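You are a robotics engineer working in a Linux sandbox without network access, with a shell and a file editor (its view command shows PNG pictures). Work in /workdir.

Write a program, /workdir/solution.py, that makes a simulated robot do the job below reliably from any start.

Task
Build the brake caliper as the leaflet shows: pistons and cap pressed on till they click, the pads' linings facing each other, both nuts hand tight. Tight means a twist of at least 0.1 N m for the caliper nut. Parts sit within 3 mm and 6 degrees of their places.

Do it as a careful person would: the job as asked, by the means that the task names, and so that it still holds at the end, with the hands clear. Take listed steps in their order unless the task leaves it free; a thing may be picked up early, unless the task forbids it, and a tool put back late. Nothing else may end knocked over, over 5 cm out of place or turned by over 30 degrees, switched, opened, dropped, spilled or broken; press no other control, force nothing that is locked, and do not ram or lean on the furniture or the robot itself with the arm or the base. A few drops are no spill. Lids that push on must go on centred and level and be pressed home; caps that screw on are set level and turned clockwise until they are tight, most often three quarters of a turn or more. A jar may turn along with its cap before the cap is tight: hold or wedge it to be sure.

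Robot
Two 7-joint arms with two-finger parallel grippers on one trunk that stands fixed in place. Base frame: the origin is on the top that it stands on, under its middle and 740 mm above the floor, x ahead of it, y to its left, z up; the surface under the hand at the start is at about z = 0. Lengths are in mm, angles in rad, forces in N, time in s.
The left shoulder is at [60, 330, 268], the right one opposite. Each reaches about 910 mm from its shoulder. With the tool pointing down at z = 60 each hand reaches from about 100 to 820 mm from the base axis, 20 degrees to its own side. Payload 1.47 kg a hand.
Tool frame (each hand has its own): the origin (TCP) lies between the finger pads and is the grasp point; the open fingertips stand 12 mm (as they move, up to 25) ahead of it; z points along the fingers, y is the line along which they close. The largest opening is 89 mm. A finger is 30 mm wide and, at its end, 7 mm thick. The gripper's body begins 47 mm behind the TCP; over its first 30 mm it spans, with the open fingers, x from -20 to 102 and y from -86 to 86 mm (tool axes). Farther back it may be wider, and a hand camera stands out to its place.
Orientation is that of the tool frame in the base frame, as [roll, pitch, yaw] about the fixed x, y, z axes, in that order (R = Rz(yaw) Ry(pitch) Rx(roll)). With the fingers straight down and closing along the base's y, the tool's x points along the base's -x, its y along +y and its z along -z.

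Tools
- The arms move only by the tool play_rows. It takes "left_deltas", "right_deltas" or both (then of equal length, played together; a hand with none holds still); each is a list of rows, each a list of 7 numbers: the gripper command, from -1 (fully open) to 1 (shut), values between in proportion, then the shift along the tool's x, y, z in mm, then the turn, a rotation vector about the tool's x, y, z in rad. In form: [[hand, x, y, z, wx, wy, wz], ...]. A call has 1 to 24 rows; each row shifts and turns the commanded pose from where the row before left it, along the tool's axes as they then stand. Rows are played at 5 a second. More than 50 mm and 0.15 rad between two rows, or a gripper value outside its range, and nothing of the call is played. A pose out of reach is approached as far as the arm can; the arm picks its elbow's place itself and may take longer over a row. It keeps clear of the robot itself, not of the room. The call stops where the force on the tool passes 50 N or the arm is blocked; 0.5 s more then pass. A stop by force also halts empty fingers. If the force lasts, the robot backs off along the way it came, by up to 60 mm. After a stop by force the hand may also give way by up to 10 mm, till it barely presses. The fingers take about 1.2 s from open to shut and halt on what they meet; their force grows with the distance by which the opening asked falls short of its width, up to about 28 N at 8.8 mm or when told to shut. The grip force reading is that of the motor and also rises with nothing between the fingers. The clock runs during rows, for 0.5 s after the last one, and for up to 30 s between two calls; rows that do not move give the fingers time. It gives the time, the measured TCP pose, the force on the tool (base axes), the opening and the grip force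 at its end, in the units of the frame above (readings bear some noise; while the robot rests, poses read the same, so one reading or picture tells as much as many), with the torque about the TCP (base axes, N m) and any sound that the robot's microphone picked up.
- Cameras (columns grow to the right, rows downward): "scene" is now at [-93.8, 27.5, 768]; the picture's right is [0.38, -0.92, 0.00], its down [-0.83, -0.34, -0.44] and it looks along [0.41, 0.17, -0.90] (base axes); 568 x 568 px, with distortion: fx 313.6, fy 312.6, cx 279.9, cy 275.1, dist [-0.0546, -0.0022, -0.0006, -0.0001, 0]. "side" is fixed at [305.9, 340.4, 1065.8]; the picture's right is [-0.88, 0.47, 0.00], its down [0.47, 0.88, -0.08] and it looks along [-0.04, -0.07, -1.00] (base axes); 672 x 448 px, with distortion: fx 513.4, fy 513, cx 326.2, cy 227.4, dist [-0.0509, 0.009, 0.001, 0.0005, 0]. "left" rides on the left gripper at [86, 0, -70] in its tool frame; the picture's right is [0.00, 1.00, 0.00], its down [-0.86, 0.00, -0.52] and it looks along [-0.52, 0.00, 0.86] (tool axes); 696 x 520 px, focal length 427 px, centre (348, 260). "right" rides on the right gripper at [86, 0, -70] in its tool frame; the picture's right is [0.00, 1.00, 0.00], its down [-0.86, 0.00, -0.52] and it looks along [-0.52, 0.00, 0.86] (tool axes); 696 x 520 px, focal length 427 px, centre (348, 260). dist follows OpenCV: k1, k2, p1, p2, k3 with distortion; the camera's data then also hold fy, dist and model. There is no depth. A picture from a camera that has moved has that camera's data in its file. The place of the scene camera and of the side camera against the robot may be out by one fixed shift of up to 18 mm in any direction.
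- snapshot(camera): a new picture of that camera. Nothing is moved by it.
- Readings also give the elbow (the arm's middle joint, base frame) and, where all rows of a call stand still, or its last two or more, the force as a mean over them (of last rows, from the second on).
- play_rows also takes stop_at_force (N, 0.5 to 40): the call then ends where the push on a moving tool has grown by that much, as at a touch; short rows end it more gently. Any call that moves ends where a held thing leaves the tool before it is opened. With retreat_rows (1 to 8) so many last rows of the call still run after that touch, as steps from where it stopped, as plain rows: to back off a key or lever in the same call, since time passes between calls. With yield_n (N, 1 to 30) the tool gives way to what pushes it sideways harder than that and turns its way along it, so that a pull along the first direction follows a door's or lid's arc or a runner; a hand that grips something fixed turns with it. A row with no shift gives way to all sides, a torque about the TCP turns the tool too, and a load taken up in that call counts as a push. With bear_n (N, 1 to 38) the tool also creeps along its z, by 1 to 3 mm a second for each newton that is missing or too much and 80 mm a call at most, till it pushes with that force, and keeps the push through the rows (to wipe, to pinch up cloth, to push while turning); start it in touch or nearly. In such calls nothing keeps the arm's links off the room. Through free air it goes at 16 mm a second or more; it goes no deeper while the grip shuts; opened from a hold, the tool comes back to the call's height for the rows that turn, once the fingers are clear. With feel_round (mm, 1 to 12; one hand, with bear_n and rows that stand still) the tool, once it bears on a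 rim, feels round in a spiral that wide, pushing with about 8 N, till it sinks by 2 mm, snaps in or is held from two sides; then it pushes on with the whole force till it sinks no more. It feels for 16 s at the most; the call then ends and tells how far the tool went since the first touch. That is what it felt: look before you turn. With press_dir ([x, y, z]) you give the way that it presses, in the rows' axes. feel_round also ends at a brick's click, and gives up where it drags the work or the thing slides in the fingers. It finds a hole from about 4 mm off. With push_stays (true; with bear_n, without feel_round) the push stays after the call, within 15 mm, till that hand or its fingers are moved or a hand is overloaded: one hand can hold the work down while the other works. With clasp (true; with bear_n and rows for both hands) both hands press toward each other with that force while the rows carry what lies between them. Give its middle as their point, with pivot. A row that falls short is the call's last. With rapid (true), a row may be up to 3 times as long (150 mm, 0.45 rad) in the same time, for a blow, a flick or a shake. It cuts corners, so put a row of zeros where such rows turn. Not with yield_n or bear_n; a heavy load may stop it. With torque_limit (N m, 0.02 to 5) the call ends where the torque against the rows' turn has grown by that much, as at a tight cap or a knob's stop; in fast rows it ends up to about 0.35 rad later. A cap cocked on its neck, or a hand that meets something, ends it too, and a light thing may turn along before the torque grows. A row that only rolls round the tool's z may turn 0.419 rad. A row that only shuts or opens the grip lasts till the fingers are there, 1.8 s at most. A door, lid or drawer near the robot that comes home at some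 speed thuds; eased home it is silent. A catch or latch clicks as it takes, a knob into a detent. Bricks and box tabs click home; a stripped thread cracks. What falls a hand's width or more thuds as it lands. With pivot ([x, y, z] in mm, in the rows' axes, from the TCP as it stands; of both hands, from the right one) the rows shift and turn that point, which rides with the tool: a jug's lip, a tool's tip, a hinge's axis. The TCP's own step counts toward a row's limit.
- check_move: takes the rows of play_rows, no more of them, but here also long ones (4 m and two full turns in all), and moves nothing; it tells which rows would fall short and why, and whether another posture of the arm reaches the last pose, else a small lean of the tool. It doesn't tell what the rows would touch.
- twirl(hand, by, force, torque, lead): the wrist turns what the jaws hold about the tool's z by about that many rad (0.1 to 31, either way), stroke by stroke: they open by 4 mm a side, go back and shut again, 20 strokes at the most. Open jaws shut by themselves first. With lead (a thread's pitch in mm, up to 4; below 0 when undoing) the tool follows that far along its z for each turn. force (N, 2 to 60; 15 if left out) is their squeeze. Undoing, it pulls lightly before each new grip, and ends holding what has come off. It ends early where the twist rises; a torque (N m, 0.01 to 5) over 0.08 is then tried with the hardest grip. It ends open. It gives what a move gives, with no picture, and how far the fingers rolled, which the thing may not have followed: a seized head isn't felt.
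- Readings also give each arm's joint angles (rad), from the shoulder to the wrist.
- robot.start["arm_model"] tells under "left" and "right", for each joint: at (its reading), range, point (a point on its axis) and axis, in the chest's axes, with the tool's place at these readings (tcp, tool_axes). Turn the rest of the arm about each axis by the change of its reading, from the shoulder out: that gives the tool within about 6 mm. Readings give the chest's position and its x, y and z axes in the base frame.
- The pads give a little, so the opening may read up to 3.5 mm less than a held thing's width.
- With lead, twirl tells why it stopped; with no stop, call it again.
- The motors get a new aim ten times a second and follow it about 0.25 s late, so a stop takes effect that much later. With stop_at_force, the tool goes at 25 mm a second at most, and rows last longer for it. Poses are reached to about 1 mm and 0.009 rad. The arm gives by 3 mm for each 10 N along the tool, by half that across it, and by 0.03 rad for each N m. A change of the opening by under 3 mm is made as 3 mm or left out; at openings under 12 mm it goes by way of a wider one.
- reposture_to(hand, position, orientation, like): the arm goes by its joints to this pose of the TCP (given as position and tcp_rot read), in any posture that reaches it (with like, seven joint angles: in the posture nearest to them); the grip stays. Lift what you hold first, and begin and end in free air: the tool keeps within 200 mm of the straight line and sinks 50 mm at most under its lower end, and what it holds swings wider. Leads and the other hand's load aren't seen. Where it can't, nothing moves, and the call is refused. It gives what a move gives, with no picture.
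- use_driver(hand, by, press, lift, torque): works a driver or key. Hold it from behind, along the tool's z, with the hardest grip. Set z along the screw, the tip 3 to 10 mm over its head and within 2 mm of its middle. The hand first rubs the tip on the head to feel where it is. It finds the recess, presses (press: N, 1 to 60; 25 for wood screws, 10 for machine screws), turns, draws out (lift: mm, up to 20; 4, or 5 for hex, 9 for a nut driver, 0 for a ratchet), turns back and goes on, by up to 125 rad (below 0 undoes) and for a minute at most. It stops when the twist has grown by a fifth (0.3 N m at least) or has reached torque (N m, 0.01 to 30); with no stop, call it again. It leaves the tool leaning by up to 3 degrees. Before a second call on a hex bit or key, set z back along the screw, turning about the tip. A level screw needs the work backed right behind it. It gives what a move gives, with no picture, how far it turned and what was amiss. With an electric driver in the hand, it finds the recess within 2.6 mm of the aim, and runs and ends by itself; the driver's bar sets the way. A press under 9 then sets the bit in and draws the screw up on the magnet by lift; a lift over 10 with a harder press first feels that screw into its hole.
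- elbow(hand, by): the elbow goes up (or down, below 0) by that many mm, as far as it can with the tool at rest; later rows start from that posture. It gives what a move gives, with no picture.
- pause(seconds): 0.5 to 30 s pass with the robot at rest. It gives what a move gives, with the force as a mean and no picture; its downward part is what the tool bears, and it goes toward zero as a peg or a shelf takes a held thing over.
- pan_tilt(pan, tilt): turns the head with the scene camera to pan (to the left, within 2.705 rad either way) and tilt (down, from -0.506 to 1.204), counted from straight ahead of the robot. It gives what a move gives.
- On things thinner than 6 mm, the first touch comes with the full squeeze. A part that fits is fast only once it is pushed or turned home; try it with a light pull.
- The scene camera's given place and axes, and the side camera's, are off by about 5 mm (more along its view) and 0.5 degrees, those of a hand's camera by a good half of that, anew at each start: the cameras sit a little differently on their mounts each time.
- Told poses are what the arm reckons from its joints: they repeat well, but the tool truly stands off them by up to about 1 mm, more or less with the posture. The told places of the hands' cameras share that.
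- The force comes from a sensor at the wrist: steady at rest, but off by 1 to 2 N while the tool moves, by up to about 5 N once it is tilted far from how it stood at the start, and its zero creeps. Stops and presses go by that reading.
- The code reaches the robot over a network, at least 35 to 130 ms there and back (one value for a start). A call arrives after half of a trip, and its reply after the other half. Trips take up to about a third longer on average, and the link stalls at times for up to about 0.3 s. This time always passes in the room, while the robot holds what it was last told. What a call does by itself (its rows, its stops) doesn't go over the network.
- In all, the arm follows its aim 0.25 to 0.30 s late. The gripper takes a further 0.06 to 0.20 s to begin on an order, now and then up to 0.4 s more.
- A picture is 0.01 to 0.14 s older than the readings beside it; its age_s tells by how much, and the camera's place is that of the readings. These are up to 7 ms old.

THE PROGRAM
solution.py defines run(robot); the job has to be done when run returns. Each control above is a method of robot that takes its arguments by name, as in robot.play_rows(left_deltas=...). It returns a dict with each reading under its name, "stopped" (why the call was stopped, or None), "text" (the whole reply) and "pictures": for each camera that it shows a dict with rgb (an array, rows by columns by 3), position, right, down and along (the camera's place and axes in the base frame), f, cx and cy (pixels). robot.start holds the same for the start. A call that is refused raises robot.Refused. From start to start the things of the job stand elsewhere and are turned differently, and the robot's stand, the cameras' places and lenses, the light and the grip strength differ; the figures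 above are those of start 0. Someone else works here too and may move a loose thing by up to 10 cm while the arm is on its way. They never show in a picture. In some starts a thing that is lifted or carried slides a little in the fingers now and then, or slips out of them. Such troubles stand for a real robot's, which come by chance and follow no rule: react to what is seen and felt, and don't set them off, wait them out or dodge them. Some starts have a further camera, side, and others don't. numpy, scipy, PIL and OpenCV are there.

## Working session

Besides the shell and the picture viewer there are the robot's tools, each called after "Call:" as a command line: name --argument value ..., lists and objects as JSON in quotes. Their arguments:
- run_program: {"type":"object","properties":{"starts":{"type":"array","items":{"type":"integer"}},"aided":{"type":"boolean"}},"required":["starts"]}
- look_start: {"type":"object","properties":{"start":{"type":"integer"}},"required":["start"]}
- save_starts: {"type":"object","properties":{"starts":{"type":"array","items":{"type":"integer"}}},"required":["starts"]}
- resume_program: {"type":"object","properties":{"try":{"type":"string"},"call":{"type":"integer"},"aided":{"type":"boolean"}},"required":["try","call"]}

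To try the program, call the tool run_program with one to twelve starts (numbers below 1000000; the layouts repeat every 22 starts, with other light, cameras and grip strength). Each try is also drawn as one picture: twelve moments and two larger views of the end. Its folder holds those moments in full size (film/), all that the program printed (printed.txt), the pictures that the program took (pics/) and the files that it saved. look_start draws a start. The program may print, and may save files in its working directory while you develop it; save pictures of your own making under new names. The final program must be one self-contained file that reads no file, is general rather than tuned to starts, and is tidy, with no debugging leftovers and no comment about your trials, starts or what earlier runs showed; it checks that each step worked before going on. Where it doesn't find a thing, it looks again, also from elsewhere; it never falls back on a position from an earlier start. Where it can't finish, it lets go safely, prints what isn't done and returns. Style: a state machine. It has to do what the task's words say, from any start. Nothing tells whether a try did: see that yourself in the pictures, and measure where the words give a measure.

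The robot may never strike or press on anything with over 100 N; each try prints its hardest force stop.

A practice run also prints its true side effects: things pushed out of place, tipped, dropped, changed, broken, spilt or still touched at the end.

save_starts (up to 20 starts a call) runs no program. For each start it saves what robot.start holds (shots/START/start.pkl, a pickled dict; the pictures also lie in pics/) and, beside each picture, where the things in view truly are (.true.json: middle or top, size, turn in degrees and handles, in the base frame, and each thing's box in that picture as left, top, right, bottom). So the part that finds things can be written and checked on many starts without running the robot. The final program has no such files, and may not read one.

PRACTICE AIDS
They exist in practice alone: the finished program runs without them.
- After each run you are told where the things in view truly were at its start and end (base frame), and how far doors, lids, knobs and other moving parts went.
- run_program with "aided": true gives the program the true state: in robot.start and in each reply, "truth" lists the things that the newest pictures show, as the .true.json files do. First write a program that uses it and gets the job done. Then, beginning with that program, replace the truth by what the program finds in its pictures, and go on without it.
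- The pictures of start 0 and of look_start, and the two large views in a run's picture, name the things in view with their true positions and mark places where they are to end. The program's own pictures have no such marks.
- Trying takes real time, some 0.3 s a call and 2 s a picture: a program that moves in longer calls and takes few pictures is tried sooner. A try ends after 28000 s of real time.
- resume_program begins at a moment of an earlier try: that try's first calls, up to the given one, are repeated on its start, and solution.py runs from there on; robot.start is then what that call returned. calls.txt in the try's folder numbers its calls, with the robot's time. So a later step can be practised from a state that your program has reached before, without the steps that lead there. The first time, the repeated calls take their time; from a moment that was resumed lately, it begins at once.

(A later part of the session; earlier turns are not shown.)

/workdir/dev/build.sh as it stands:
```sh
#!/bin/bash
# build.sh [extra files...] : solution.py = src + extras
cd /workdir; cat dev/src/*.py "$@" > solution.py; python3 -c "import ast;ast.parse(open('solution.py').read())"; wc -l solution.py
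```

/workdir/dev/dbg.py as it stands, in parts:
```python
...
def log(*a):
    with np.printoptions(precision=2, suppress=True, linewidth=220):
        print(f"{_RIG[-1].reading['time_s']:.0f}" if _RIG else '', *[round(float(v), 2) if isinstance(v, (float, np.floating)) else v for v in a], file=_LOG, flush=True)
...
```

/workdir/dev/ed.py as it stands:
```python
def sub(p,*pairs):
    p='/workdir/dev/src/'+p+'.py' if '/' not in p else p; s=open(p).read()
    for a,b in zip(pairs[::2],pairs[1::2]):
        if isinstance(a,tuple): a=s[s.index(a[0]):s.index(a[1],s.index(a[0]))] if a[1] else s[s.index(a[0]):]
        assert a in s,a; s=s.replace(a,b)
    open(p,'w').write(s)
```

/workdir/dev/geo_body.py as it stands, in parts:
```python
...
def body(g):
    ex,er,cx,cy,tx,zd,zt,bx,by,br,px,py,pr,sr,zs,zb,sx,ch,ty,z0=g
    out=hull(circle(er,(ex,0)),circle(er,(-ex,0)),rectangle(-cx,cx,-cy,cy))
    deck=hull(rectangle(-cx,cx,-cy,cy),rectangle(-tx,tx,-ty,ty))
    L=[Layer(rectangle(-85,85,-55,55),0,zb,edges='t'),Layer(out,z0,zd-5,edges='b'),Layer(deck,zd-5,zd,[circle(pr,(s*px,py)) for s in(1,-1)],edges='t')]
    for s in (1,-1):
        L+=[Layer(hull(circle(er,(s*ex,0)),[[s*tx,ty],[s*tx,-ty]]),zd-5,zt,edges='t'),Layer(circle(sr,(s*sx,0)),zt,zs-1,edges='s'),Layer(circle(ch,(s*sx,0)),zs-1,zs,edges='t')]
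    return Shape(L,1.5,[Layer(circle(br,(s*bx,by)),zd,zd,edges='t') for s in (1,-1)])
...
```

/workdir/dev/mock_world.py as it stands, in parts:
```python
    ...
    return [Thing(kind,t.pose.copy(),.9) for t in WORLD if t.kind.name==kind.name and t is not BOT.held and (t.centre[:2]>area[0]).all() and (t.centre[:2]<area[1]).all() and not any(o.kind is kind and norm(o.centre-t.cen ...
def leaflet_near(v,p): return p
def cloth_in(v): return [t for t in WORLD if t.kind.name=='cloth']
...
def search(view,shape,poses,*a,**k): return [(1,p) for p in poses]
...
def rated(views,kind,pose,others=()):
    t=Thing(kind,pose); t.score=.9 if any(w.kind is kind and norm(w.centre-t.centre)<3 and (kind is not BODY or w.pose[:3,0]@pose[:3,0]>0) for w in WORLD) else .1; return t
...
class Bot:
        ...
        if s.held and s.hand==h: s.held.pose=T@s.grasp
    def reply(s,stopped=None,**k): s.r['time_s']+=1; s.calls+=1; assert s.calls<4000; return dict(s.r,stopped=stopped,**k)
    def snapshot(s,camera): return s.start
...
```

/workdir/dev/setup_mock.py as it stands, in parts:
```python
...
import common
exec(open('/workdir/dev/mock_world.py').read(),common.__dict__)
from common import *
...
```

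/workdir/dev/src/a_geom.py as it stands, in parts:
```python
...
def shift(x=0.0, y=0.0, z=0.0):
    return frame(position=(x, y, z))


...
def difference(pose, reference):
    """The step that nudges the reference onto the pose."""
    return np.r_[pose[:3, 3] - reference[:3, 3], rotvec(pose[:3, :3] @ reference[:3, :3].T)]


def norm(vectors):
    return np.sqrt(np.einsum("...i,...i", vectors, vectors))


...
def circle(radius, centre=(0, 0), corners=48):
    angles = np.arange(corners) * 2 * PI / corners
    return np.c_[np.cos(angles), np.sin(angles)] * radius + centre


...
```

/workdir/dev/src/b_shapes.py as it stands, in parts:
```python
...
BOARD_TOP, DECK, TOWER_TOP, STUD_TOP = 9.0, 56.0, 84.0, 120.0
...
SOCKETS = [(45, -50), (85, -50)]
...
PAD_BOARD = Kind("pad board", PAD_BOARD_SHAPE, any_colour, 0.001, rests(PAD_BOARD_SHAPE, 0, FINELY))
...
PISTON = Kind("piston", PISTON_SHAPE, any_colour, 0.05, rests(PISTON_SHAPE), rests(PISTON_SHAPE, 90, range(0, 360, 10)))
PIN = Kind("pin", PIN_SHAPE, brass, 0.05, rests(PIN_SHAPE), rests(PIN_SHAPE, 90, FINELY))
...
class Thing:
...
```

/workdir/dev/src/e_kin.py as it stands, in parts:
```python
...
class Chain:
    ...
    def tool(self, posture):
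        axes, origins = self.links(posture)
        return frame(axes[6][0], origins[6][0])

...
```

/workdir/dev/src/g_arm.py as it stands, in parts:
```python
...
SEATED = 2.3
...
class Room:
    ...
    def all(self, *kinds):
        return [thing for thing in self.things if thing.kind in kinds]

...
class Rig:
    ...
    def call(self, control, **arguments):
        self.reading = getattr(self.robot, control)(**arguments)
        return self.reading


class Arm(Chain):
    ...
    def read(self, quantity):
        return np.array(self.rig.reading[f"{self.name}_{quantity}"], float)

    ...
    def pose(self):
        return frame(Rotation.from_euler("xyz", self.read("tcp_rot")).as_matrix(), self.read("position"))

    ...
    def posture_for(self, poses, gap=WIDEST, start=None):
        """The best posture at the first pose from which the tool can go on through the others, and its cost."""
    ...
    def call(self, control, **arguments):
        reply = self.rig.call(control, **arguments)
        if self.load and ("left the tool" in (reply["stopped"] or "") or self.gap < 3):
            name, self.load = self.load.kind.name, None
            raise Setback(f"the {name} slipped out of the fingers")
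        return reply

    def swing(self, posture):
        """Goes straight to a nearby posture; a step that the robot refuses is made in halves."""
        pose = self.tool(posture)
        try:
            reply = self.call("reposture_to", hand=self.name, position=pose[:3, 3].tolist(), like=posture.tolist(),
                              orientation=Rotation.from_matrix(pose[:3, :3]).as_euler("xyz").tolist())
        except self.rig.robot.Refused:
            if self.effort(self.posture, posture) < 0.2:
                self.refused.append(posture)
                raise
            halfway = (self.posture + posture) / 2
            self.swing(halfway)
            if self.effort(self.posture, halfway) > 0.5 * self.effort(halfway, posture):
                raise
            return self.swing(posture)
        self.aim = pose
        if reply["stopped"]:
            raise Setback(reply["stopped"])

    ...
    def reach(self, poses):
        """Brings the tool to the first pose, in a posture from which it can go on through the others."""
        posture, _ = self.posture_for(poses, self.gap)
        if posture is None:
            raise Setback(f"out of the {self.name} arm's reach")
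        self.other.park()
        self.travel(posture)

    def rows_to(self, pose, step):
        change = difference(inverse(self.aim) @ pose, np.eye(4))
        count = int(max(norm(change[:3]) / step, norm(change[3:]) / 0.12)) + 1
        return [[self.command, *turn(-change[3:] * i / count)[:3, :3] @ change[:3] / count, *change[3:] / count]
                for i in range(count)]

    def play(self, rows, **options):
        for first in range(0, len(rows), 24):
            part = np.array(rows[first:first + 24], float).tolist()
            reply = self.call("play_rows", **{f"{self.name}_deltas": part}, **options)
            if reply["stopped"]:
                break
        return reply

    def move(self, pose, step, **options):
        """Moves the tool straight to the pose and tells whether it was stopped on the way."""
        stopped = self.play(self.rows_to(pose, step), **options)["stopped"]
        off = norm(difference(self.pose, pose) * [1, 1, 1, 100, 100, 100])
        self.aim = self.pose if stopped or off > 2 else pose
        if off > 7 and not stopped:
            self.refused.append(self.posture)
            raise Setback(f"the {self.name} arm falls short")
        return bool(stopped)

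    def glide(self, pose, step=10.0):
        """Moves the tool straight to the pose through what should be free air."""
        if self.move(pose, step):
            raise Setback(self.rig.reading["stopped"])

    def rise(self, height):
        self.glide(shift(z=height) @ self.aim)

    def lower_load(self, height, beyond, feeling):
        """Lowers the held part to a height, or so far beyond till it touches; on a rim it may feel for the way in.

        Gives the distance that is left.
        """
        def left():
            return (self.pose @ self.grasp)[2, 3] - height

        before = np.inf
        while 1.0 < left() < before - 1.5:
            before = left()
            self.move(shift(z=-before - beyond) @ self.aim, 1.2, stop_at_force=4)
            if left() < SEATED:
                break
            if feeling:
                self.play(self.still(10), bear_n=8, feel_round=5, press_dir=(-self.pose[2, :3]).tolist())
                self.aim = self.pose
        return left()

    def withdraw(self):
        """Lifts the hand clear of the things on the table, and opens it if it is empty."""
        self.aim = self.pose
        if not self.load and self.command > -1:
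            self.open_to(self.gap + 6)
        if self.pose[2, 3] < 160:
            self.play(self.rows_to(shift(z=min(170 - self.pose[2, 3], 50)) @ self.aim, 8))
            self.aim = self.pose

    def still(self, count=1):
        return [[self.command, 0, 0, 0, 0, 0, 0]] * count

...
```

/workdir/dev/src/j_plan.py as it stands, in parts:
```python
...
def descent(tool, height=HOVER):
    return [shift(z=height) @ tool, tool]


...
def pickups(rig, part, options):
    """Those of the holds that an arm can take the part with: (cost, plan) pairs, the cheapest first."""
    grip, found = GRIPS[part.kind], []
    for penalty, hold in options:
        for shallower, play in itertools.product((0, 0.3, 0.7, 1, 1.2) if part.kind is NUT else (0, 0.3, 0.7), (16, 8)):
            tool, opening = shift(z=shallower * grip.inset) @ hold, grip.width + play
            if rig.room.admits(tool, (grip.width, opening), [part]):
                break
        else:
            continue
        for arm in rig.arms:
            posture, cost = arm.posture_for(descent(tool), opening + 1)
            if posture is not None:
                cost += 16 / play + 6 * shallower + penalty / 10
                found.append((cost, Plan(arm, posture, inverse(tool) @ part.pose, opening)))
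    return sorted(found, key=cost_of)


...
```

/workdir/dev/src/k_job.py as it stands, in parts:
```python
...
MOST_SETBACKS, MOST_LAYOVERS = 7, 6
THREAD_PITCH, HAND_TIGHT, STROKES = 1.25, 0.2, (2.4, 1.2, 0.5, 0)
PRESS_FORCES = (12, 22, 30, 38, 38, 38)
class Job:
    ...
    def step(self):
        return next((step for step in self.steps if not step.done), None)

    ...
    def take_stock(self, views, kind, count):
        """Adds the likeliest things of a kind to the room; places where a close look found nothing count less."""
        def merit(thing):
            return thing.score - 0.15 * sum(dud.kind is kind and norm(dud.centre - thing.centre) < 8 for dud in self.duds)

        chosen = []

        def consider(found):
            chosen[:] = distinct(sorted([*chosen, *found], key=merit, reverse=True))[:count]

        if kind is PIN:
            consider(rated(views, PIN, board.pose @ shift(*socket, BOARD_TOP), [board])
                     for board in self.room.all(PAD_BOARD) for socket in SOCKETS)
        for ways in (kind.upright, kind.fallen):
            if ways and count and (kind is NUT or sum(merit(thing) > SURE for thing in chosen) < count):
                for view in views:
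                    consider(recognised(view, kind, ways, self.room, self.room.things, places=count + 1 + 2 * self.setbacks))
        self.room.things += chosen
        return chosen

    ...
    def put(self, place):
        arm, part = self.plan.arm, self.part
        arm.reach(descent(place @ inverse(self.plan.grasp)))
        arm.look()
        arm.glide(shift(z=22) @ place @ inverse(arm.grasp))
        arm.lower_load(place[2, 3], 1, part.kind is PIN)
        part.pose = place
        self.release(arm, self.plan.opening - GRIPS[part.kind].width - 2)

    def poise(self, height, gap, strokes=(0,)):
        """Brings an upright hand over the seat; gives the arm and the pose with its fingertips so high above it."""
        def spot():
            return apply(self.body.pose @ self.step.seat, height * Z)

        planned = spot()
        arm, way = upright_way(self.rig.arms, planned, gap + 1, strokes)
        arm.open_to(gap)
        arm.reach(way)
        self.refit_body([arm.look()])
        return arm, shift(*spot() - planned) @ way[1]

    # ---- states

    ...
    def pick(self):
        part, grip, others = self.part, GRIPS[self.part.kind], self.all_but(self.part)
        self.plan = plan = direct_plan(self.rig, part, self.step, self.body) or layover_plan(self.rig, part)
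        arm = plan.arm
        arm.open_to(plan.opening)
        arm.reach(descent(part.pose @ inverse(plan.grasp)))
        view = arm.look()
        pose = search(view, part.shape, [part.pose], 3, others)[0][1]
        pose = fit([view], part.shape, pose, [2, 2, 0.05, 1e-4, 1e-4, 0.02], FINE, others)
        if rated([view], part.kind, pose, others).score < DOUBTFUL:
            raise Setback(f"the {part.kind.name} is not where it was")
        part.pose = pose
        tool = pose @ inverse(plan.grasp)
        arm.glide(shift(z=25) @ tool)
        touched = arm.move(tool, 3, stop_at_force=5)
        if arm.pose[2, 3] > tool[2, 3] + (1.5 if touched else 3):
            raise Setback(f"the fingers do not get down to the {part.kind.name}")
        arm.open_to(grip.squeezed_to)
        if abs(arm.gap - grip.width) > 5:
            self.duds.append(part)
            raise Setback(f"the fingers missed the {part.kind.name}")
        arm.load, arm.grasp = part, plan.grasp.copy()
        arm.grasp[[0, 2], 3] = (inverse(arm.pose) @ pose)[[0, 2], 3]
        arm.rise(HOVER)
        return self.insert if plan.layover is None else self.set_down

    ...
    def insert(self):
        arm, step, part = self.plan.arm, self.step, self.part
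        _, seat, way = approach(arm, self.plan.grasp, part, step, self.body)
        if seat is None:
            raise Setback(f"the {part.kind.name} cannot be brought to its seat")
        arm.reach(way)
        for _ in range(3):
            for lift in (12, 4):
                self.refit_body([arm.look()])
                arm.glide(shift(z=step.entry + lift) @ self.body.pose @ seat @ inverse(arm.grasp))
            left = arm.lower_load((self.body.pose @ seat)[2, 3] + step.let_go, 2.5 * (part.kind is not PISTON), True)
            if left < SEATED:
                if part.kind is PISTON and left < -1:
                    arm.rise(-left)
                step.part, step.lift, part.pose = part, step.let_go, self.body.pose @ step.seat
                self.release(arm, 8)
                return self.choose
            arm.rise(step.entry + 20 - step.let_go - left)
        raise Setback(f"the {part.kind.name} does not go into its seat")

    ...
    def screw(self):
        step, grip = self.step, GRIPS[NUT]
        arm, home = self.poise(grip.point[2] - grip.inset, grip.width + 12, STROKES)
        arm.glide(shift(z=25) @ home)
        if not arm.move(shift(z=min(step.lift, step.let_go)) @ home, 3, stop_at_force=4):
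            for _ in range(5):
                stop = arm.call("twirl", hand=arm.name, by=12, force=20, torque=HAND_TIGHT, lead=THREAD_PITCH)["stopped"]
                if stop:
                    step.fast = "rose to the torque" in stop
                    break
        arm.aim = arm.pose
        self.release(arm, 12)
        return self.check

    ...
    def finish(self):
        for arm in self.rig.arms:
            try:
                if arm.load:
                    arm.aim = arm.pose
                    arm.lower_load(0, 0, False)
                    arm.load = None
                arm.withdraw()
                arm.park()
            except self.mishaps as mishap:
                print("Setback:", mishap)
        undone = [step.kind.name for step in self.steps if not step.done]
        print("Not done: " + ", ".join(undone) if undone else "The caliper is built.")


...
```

View /workdir/v/a.png

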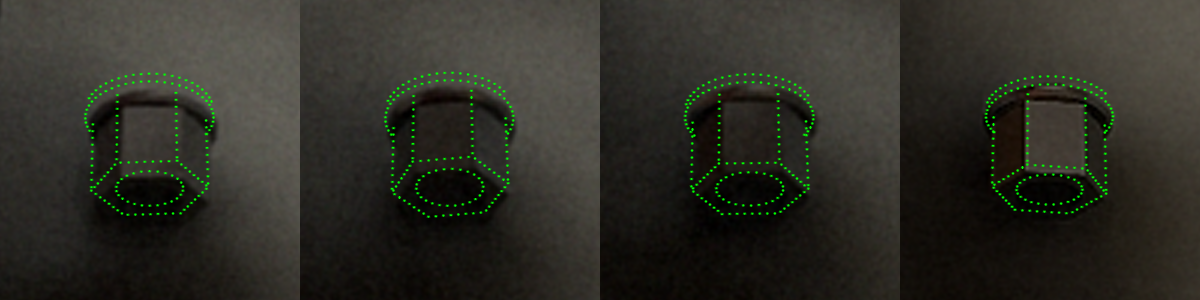

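```bash
cd /workdir/dev; cat > t.py <<'EOF'
from ed import sub
sub('j_plan', """        for arm in rig.arms:
            posture, cost = arm.posture_for(descent(tool), opening + 1)
            if posture is not None:
                cost += 16 / play + 6 * shallower + penalty / 10
""", """        may_wedge_out = abs(part.pose[2, 2]) < 0.6 and abs(part.pose[:3, 2] @ tool[:3, 1]) < 0.5
        for arm in rig.arms:
            posture, cost = arm.posture_for(descent(tool), opening + 1)
            if posture is not None:
                cost += 16 / play + (60 if may_wedge_out else 6) * shallower + penalty / 10
""")
sub('g_arm', """        stopped = self.play(self.rows_to(pose, step), **options)["stopped"]
        off = norm(difference(self.pose, pose) * [1, 1, 1, 100, 100, 100])
        self.aim = self.pose if stopped or off > 2 else pose
        if off > 7 and not stopped:
""", """        reply = self.play(self.rows_to(pose, step), **options)
        stopped, off = reply["stopped"], norm(difference(self.pose, pose) * [1, 1, 1, 100, 100, 100])
        self.aim = self.pose if stopped or off > 2 else pose
        if off > 4 and "out of reach" in reply["text"]:
""",
("    def lower_load(self", "    def withdraw(self"), '''    def feel_round(self):
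        self.play(self.still(10), bear_n=8, feel_round=5, press_dir=(-self.pose[2, :3]).tolist())
        self.aim = self.pose

    def tap_round(self):
        """Tries the places round about with light taps, till the held part goes a little way in."""
        rim = self.pose
        for offset in np.vstack([(0, 0), circle(1.2, corners=6), circle(2.3, corners=10)]):
            self.glide(shift(z=rim[2, 3] + 2 - self.aim[2, 3]) @ self.aim)
            self.glide(shift(*offset, 2) @ rim)
            self.move(shift(*offset, -3) @ rim, 1.2, stop_at_force=4)
            if self.pose[2, 3] < rim[2, 3] - 2:
                return

    def lower_load(self, height, beyond, seek=None):
        """Lowers the held part to a height, or so far beyond till it touches; on a rim `seek` finds the way in.

        Gives the distance that is left.
        """
        def left():
            return (self.pose @ self.grasp)[2, 3] - height

        before = np.inf
        while 1.0 < left() < before - 1.5:
            before = left()
            self.move(shift(z=-before - beyond) @ self.aim, 1.2, stop_at_force=4)
            if left() < SEATED:
                break
            if seek:
                seek()
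        return left()

''')
sub('k_job', "arm.lower_load(place[2, 3], 1, part.kind is PIN)", "arm.lower_load(place[2, 3], 1, arm.feel_round if part.kind is PIN else None)",
"arm.lower_load(0, 0, False)", "arm.lower_load(0, 0)",
"""            left = arm.lower_load((self.body.pose @ seat)[2, 3] + step.let_go, 2.5 * (part.kind is not PISTON), True)
""", """            left = arm.lower_load((self.body.pose @ seat)[2, 3] + step.let_go, beyond, seek)
""",
"""        arm.reach(way)
        for _ in range(3):
""", """        arm.reach(way)
        # A piston would sink on till the fingertips strike the body, so it is not pushed; it drops the last bit.
        beyond, seek = (0, arm.tap_round) if part.kind is PISTON else (2.5, arm.feel_round)
        for _ in range(3):
""",
"""                if part.kind is PISTON and left < -1:
                    arm.rise(-left)
""", "",
"""        touched = arm.move(tool, 3, stop_at_force=5)
""", """        deepest = shift(z=-1.5 * (abs(pose[2, 2]) < 0.6)) @ tool
        touched = arm.move(shift(z=4) @ tool, 2.5, stop_at_force=5) or arm.move(deepest, 1, stop_at_force=4)
""",
"""        if kind is PIN:
            consider(rated(views, PIN, board.pose @ shift(*socket, BOARD_TOP), [board])
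                     for board in self.room.all(PAD_BOARD) for socket in SOCKETS)
""", """        if kind is PIN:
            consider(pin for board in self.room.all(PAD_BOARD) for pin in pins_in_sockets(views, board))
""",
"""            for _ in range(5):
                stop = arm.call("twirl", hand=arm.name, by=12, force=20, torque=HAND_TIGHT, lead=THREAD_PITCH)["stopped"]
                if stop:
                    step.fast = "rose to the torque" in stop
                    break
""", """            rolled, stop = 0, None
            while rolled < MOST_ROLL and not stop:
                reply = arm.call("twirl", hand=arm.name, by=12, force=20, torque=HAND_TIGHT, lead=THREAD_PITCH)
                rolled, stop = rolled + max(reply.get("fingers rolled", 0), 3), reply["stopped"]
            step.fast = "rose to the torque" in (stop or "")
""",
"THREAD_PITCH, HAND_TIGHT, STROKES = 1.25, 0.2, (2.4, 1.2, 0.5, 0)", "THREAD_PITCH, HAND_TIGHT, MOST_ROLL, STROKES = 1.25, 0.2, 55, (2.4, 1.2, 0.5, 0)")
sub('h_find', "def leaflet_near(", '''def pins_in_sockets(views, board):
    """Pins that may stand in the board's sockets. They hardly show against it, so they get the benefit of the doubt."""
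    poses = [board.pose @ shift(*socket, BOARD_TOP) for socket in SOCKETS]
    return [Thing(PIN, pose, 0.22 + max(rated([view], PIN, pose, [board]).score for view in views)) for pose in poses]


def leaflet_near(''')
s=open('mock_world.py').read().replace("return dict(s.r,stopped=stopped,**k)","return dict(s.r,stopped=stopped,**k)")
EOF
python3 t.py; grep -n "def withdraw" -B3 -A3 src/g_arm.py; cd ..; grep -h "feel_round" runs/029_start*/trace.txt | grep -v "gap 3[012]" | awk '{print}' | tr -s ' ' | sed "s/{'bear_n[^}]*}//; s/, /,/g; s/stopped in row.*sides/SANK/; s/M \[[^]]*\]//; s/the [a-z]* tool went since the first touch//; s/play_rows//" | cut -c1-120
```

```text
286-                seek()
287-        return left()
288-
289:    def withdraw(self):
290-        """Lifts the hand clear of the things on the table, and opens it if it is empty."""
291-        self.aim = self.pose
292-        if not self.load and self.command > -1:
504.4  left  [247.1,171.7,94.0] F [0.3,-0.1,0.8]  gap 6.7 27.6 SANK {'': [-0.9,-0.2,-5.5]}
581.1  left  [286.4,155.0,85.7] F [-0.4,0.2,0.8]  gap 6.7 27.6 SANK {'': [-0.1,0.6,-17.3]}
801.1  left  [206.5,189.6,140.8] F [0.0,-0.4,0.2]  gap 12.9 27.9 SANK {'': [-0.5,0.1,-0.2]}
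1433.8  left  [264.8,189.6,142.0] F [-0.4,0.6,2.4]  gap 12.3 11.4 SANK {'': [0.5,1.2,-6.7]}
590.8  left  [190.4,193.6,97.1] F [-0.1,0.5,0.7]  gap 6.7 27.8 SANK {'': [-2.9,-1.8,-0.5]}
826.4  left  [276.1,178.4,140.2] F [0.4,-0.2,1.0]  gap 12.7 28.2 SANK {'': [-0.8,1.1,-5.8]}
1306.7  right  [220.0,177.0,138.5] F [0.6,0.1,0.0]  gap 12.0 9.6 SANK {'': [0.0,0.2,-3.8]}
1633.2  left  [194.0,2.2,143.5] F [-0.6,0.5,1.1]  gap 11.9 9.0 SANK {'': [-0.5,1.4,-6.4]}
795.6  left  [224.1,186.4,94.7] F [2.4,6.1,9.6]  gap 6.8 27.6 {'': [2.4,1.6,-1.2]}
1078.6  left  [223.7,235.4,89.8] F [-0.8,-0.7,-0.5]  gap 6.8 27.8 SANK {'': [1.7,0.8,-2.5]}
1438.0  right  [205.6,149.2,142.5] F [-0.2,-1.0,-0.3]  gap 12.8 28.4 SANK {'': [0.1,-2.8,-6.5]}
2319.2  left  [194.3,204.0,139.3] F [-1.3,1.6,0.7]  gap 12.4 9.6 SANK {'': [1.9,-0.4,-8.0]}
510.2  right  [187.2,-5.3,92.3] F [-0.5,0.0,0.9]  gap 6.7 27.6 SANK {'': [2.7,-0.4,-0.6]}
577.0  right  [234.6,-9.4,94.1] F [0.6,-0.2,1.0]  gap 6.7 28.2 SANK {'': [2.3,-0.8,-0.5]}
633.0  left  [174.1,198.5,103.5] F [-1.5,0.6,2.4]  gap 6.8 27.4 SANK {'': [-1.1,2.0,-8.5]}
644.8  left  [172.2,199.1,94.4] F [-0.7,0.7,2.1]  gap 6.8 28.3 SANK {'': [-1.9,0.9,-9.0]}
1413.2  right  [88.9,172.2,142.3] F [-0.2,-4.9,2.3]  gap 12.8 27.5 SANK {'': [-0.2,-2.0,-0.4]}
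1701.3  right  [142.0,176.1,141.4] F [0.3,-0.6,2.4]  gap 12.0 12.6 SANK {'': [0.3,-0.9,-6.1]}
490.7  left  [210.4,-113.1,91.8] F [10.0,-3.9,4.9]  gap 6.8 27.5 {'': [-1.4,0.8,-1.2]}
2232.2  left  [192.6,-90.7,134.8] F [-1.2,1.1,1.8]  gap 12.4 10.4 SANK {'': [2.1,-1.9,-6.9]}
762.7  right  [213.2,-35.5,109.2] F [2.7,3.6,-4.9]  gap 55.2 27.4 SANK {'': [0.7,-1.0,-0.3]}
458.8  left  [338.3,121.8,96.2] F [0.9,-0.8,0.4]  gap 6.7 27.6 SANK {'': [0.9,-0.8,-5.2]}
477.3  left  [340.7,120.8,91.4] F [-3.2,-3.8,8.8]  gap 6.7 28.1 {'': [2.0,-0.7,-1.5]}
495.7  left  [341.3,120.2,90.4] F [-9.6,4.8,11.9]  gap 6.7 27.4 {'': [0.5,-0.4,-1.2]}
555.1  left  [297.0,129.5,94.0] F [0.3,-0.4,0.4]  gap 6.7 27.9 SANK {'': [-1.0,1.6,-17.1]}
516.8  left  [232.7,190.2,85.1] F [0.2,-1.0,0.4]  gap 6.6 28.4 SANK {'': [-1.0,2.6,-18.2]}
619.4  left  [276.8,201.2,94.1] F [-0.2,-0.2,0.4]  gap 6.6 27.3 SANK {'': [-2.9,-2.2,-18.4]}
1360.9  left  [256.4,224.7,141.8] F [0.3,-0.5,1.8]  gap 11.9 8.7 SANK {'': [-0.7,1.2,-6.2]}
1520.3  left  [176.3,16.1,140.8] F [1.0,1.9,1.6]  gap 12.5 10.8 SANK {'': [-0.5,0.6,-6.5]}
```

```bash
cd /workdir; grep -c slipped runs/02[139]_start*/log.txt | grep -v ":0"; python3 - <<'EOF'
import re,glob
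for f in sorted(glob.glob('/workdir/runs/02[139]_start*/log.txt')):
    k='';o=[]
    for l in open(f):
        m=re.search(r'== pick (.*?) cpu',l)
        if m: k=m[1][-4:]
        m=re.search(r'grasp \[(.*?)\] ([\d.]+) SLID',l)
        if m:
            v=list(map(float,m[1].split()))
            if abs(v[2])>2 or abs(v[0])>1.5 or abs(v[4])>6: o.append(f"{k}:{v[0]:.0f},{v[2]:.1f},{v[4]:.0f}°({m[2]})")
    if o: print(f[14:26],*o)
EOF
(python3 dev/mock.py 12 9 > /tmp/mock.out 2>&1; cat /tmp/mock.out)
```

```text
runs/021_start232/log.txt:1
runs/021_start237/log.txt:2
runs/023_start228/log.txt:1
021_start228 half:0,6.7,-0°(0.64)
021_start231 ston:-2,5.3,-3°(0.8) pin:2,-0.0,20°(0.81) pin:-4,3.8,-0°(0.7)
021_start232 half:0,7.6,0°(0.7) half:-0,3.6,-0°(0.64) half:-1,5.0,-0°(0.67) half:-0,4.3,0°(0.65) half:-3,5.9,-0°(0.64)
021_start237 down:-3,2.1,-0°(0.67) half:3,3.1,0°(0.43) half:-3,2.9,-1°(0.62)
023_start228 g up:0,3.4,1°(0.7)
023_start231 down:-3,1.5,-0°(0.72)
023_start237 g up:-0,4.1,1°(0.63) half:0,5.9,-0°(0.66) nut:-0,-4.9,-3°(0.62)
023_start246 nut:-0,3.1,3°(0.52) cap:-0,-0.7,-9°(0.8) cap:0,-1.7,-7°(0.74)
023_start258 cap:-0,-0.5,-8°(0.73)
029_start264 pin:-0,-3.4,-6°(0.69)
029_start271 cap:-0,-0.5,-7°(0.63)
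029_start274 pin:0,-0.4,6°(0.64) cap:-0,-0.9,-7°(0.7)
029_start278 pin:-0,-3.7,-5°(0.65) cap:-0,-1.2,-7°(0.75)
9 120s calls 522 R10 R0 R10 R10 L0 L0 R8 L0 L10~ L0~ R0 L10 | The caliper is built. x1
12 152s calls 547 R0 R0 R10 R10 R0 L0 R8 L10 R30~ R20~ R10~ R0 L0 | The caliper is built. x1
```

```bash
cd /workdir; for r in 021_start232 021_start237 023_start228; do echo == $r; grep -B7 "left the tool" runs/$r/trace.txt | tr -s ' ' | sed "s/, /,/g; s/M \[[^]]*\]//; s/play_rows/P/; s/reposture_to/R/; s/ {} / /" | cut -c1-150 | tail -16; done
```

```text
== 021_start232
1171.5 R left [299.1,149.0,233.3] F [0.7,0.2,-4.1]  gap 55.2 27.5 
1172.6 pause right {'seconds': 0.5} [358.2,-315.0,359.8] F [-0.3,0.1,0.2]  gap 88.9 0.0 
1204.3 R left [291.2,57.0,196.4] F [0.5,0.2,-4.1]  gap 55.2 27.7 
1206.2 R left [213.9,-69.9,178.7] F [0.6,0.2,-4.2]  gap 55.2 27.4 
1207.2 pause right {'seconds': 0.5} [358.2,-315.0,359.8] F [-0.3,0.2,0.2]  gap 88.9 0.0 
1209.8 R left [214.6,-101.6,178.7] F [0.7,0.2,-4.2]  gap 55.2 28.1 
1210.9 pause right {'seconds': 0.5} [358.2,-315.0,359.8] F [-0.4,0.2,0.1]  gap 88.9 0.1 
1216.7 R left [352.1,-15.1,201.8] F [0.4,0.6,-0.2]  gap 31.7 1.4 stopped (left hand): the held thing left the tool {'heard': 'thud'}
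== 021_start237
639.2 pause right {'seconds': 0.5} [358.5,-315.0,359.7] F [-0.3,0.0,-4.2]  gap 55.2 27.8 
642.3 R left [172.3,-48.7,178.1] F [0.2,-0.8,0.4]  gap 88.3 0.0 
643.3 pause right {'seconds': 0.5} [358.5,-315.0,359.7] F [-0.3,0.0,-3.9]  gap 55.2 28.0 
645.7 R left [439.6,276.0,221.6] F [-0.1,-0.8,-0.1]  gap 88.8 0.1 
648.2 R left [245.5,645.9,224.6] F [0.2,-0.6,-0.1]  gap 88.3 0.0 
650.0 R left [-200.6,687.0,245.9] F [0.2,-0.5,0.2]  gap 88.3 0.0 
652.0 R right [204.7,-49.0,213.9] F [-0.8,-1.1,-0.7]  gap 23.3 1.3 stopped (right hand): the held thing left the tool 
--
973.0 R left [156.5,678.2,334.3] F [-0.2,-1.1,0.4]  gap 88.8 0.1 
975.7 R left [-200.2,688.4,245.7] F [0.3,-1.1,0.3]  gap 88.8 0.1 
976.8 pan_tilt right {'pan': 0.15,'tilt': 1.1} [359.3,-315.2,359.6] F [-0.4,0.0,-4.2]  gap 55.2 27.9 
980.0 R right [326.8,-317.5,296.6] F [-0.3,-0.4,-4.3]  gap 55.2 26.9 
982.4 R right [285.2,-324.8,236.0] F [-0.2,-0.6,-4.7]  gap 55.2 28.0 
983.5 pause right {'seconds': 0.5} [285.3,-324.7,236.1] F [-0.1,-0.5,-4.7]  gap 55.2 27.5 
988.1 R right [308.3,-219.2,234.6] F [-0.2,-0.4,-4.7]  gap 55.2 27.7 
991.7 R right [293.8,-119.0,237.3] F [0.0,-0.1,-1.2]  gap 16.3 1.1 stopped (right hand): the held thing left the tool {'heard': 'thud'}
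== 023_start228
482.5 pause right {'seconds': 0.5} [358.4,-315.0,359.5] F [0.0,0.2,-0.5]  gap 88.9 0.1 
489.5 P left [228.2,-259.5,129.1] F [-0.3,-0.1,0.2]  gap 71.9 0.0 
491.4 R left [215.7,-250.1,89.7] F [0.6,0.0,0.1]  gap 71.9 0.1 
492.4 pause right {'seconds': 0.5} [358.4,-315.0,359.5] F [0.0,0.3,-0.4]  gap 88.9 0.1 
493.9 P left [216.0,-250.3,65.1] F [0.3,0.2,0.0]  gap 71.9 0.1 
496.4 P left {'stop_at_force': 5} [214.9,-250.2,39.7] F [0.3,0.1,0.1]  gap 71.9 0.1 
498.4 P left [216.0,-250.6,41.3] F [1.5,0.1,3.6]  gap 55.2 27.1 
500.2 P left [215.7,-250.4,90.0] F [0.1,-0.4,-0.1]  gap 42.5 0.4 stopped in row 5 (left hand): the held thing left the tool 
```

```bash
cd /workdir; dev/build.sh dev/dbg.py
```

```text
1833 solution.py
```

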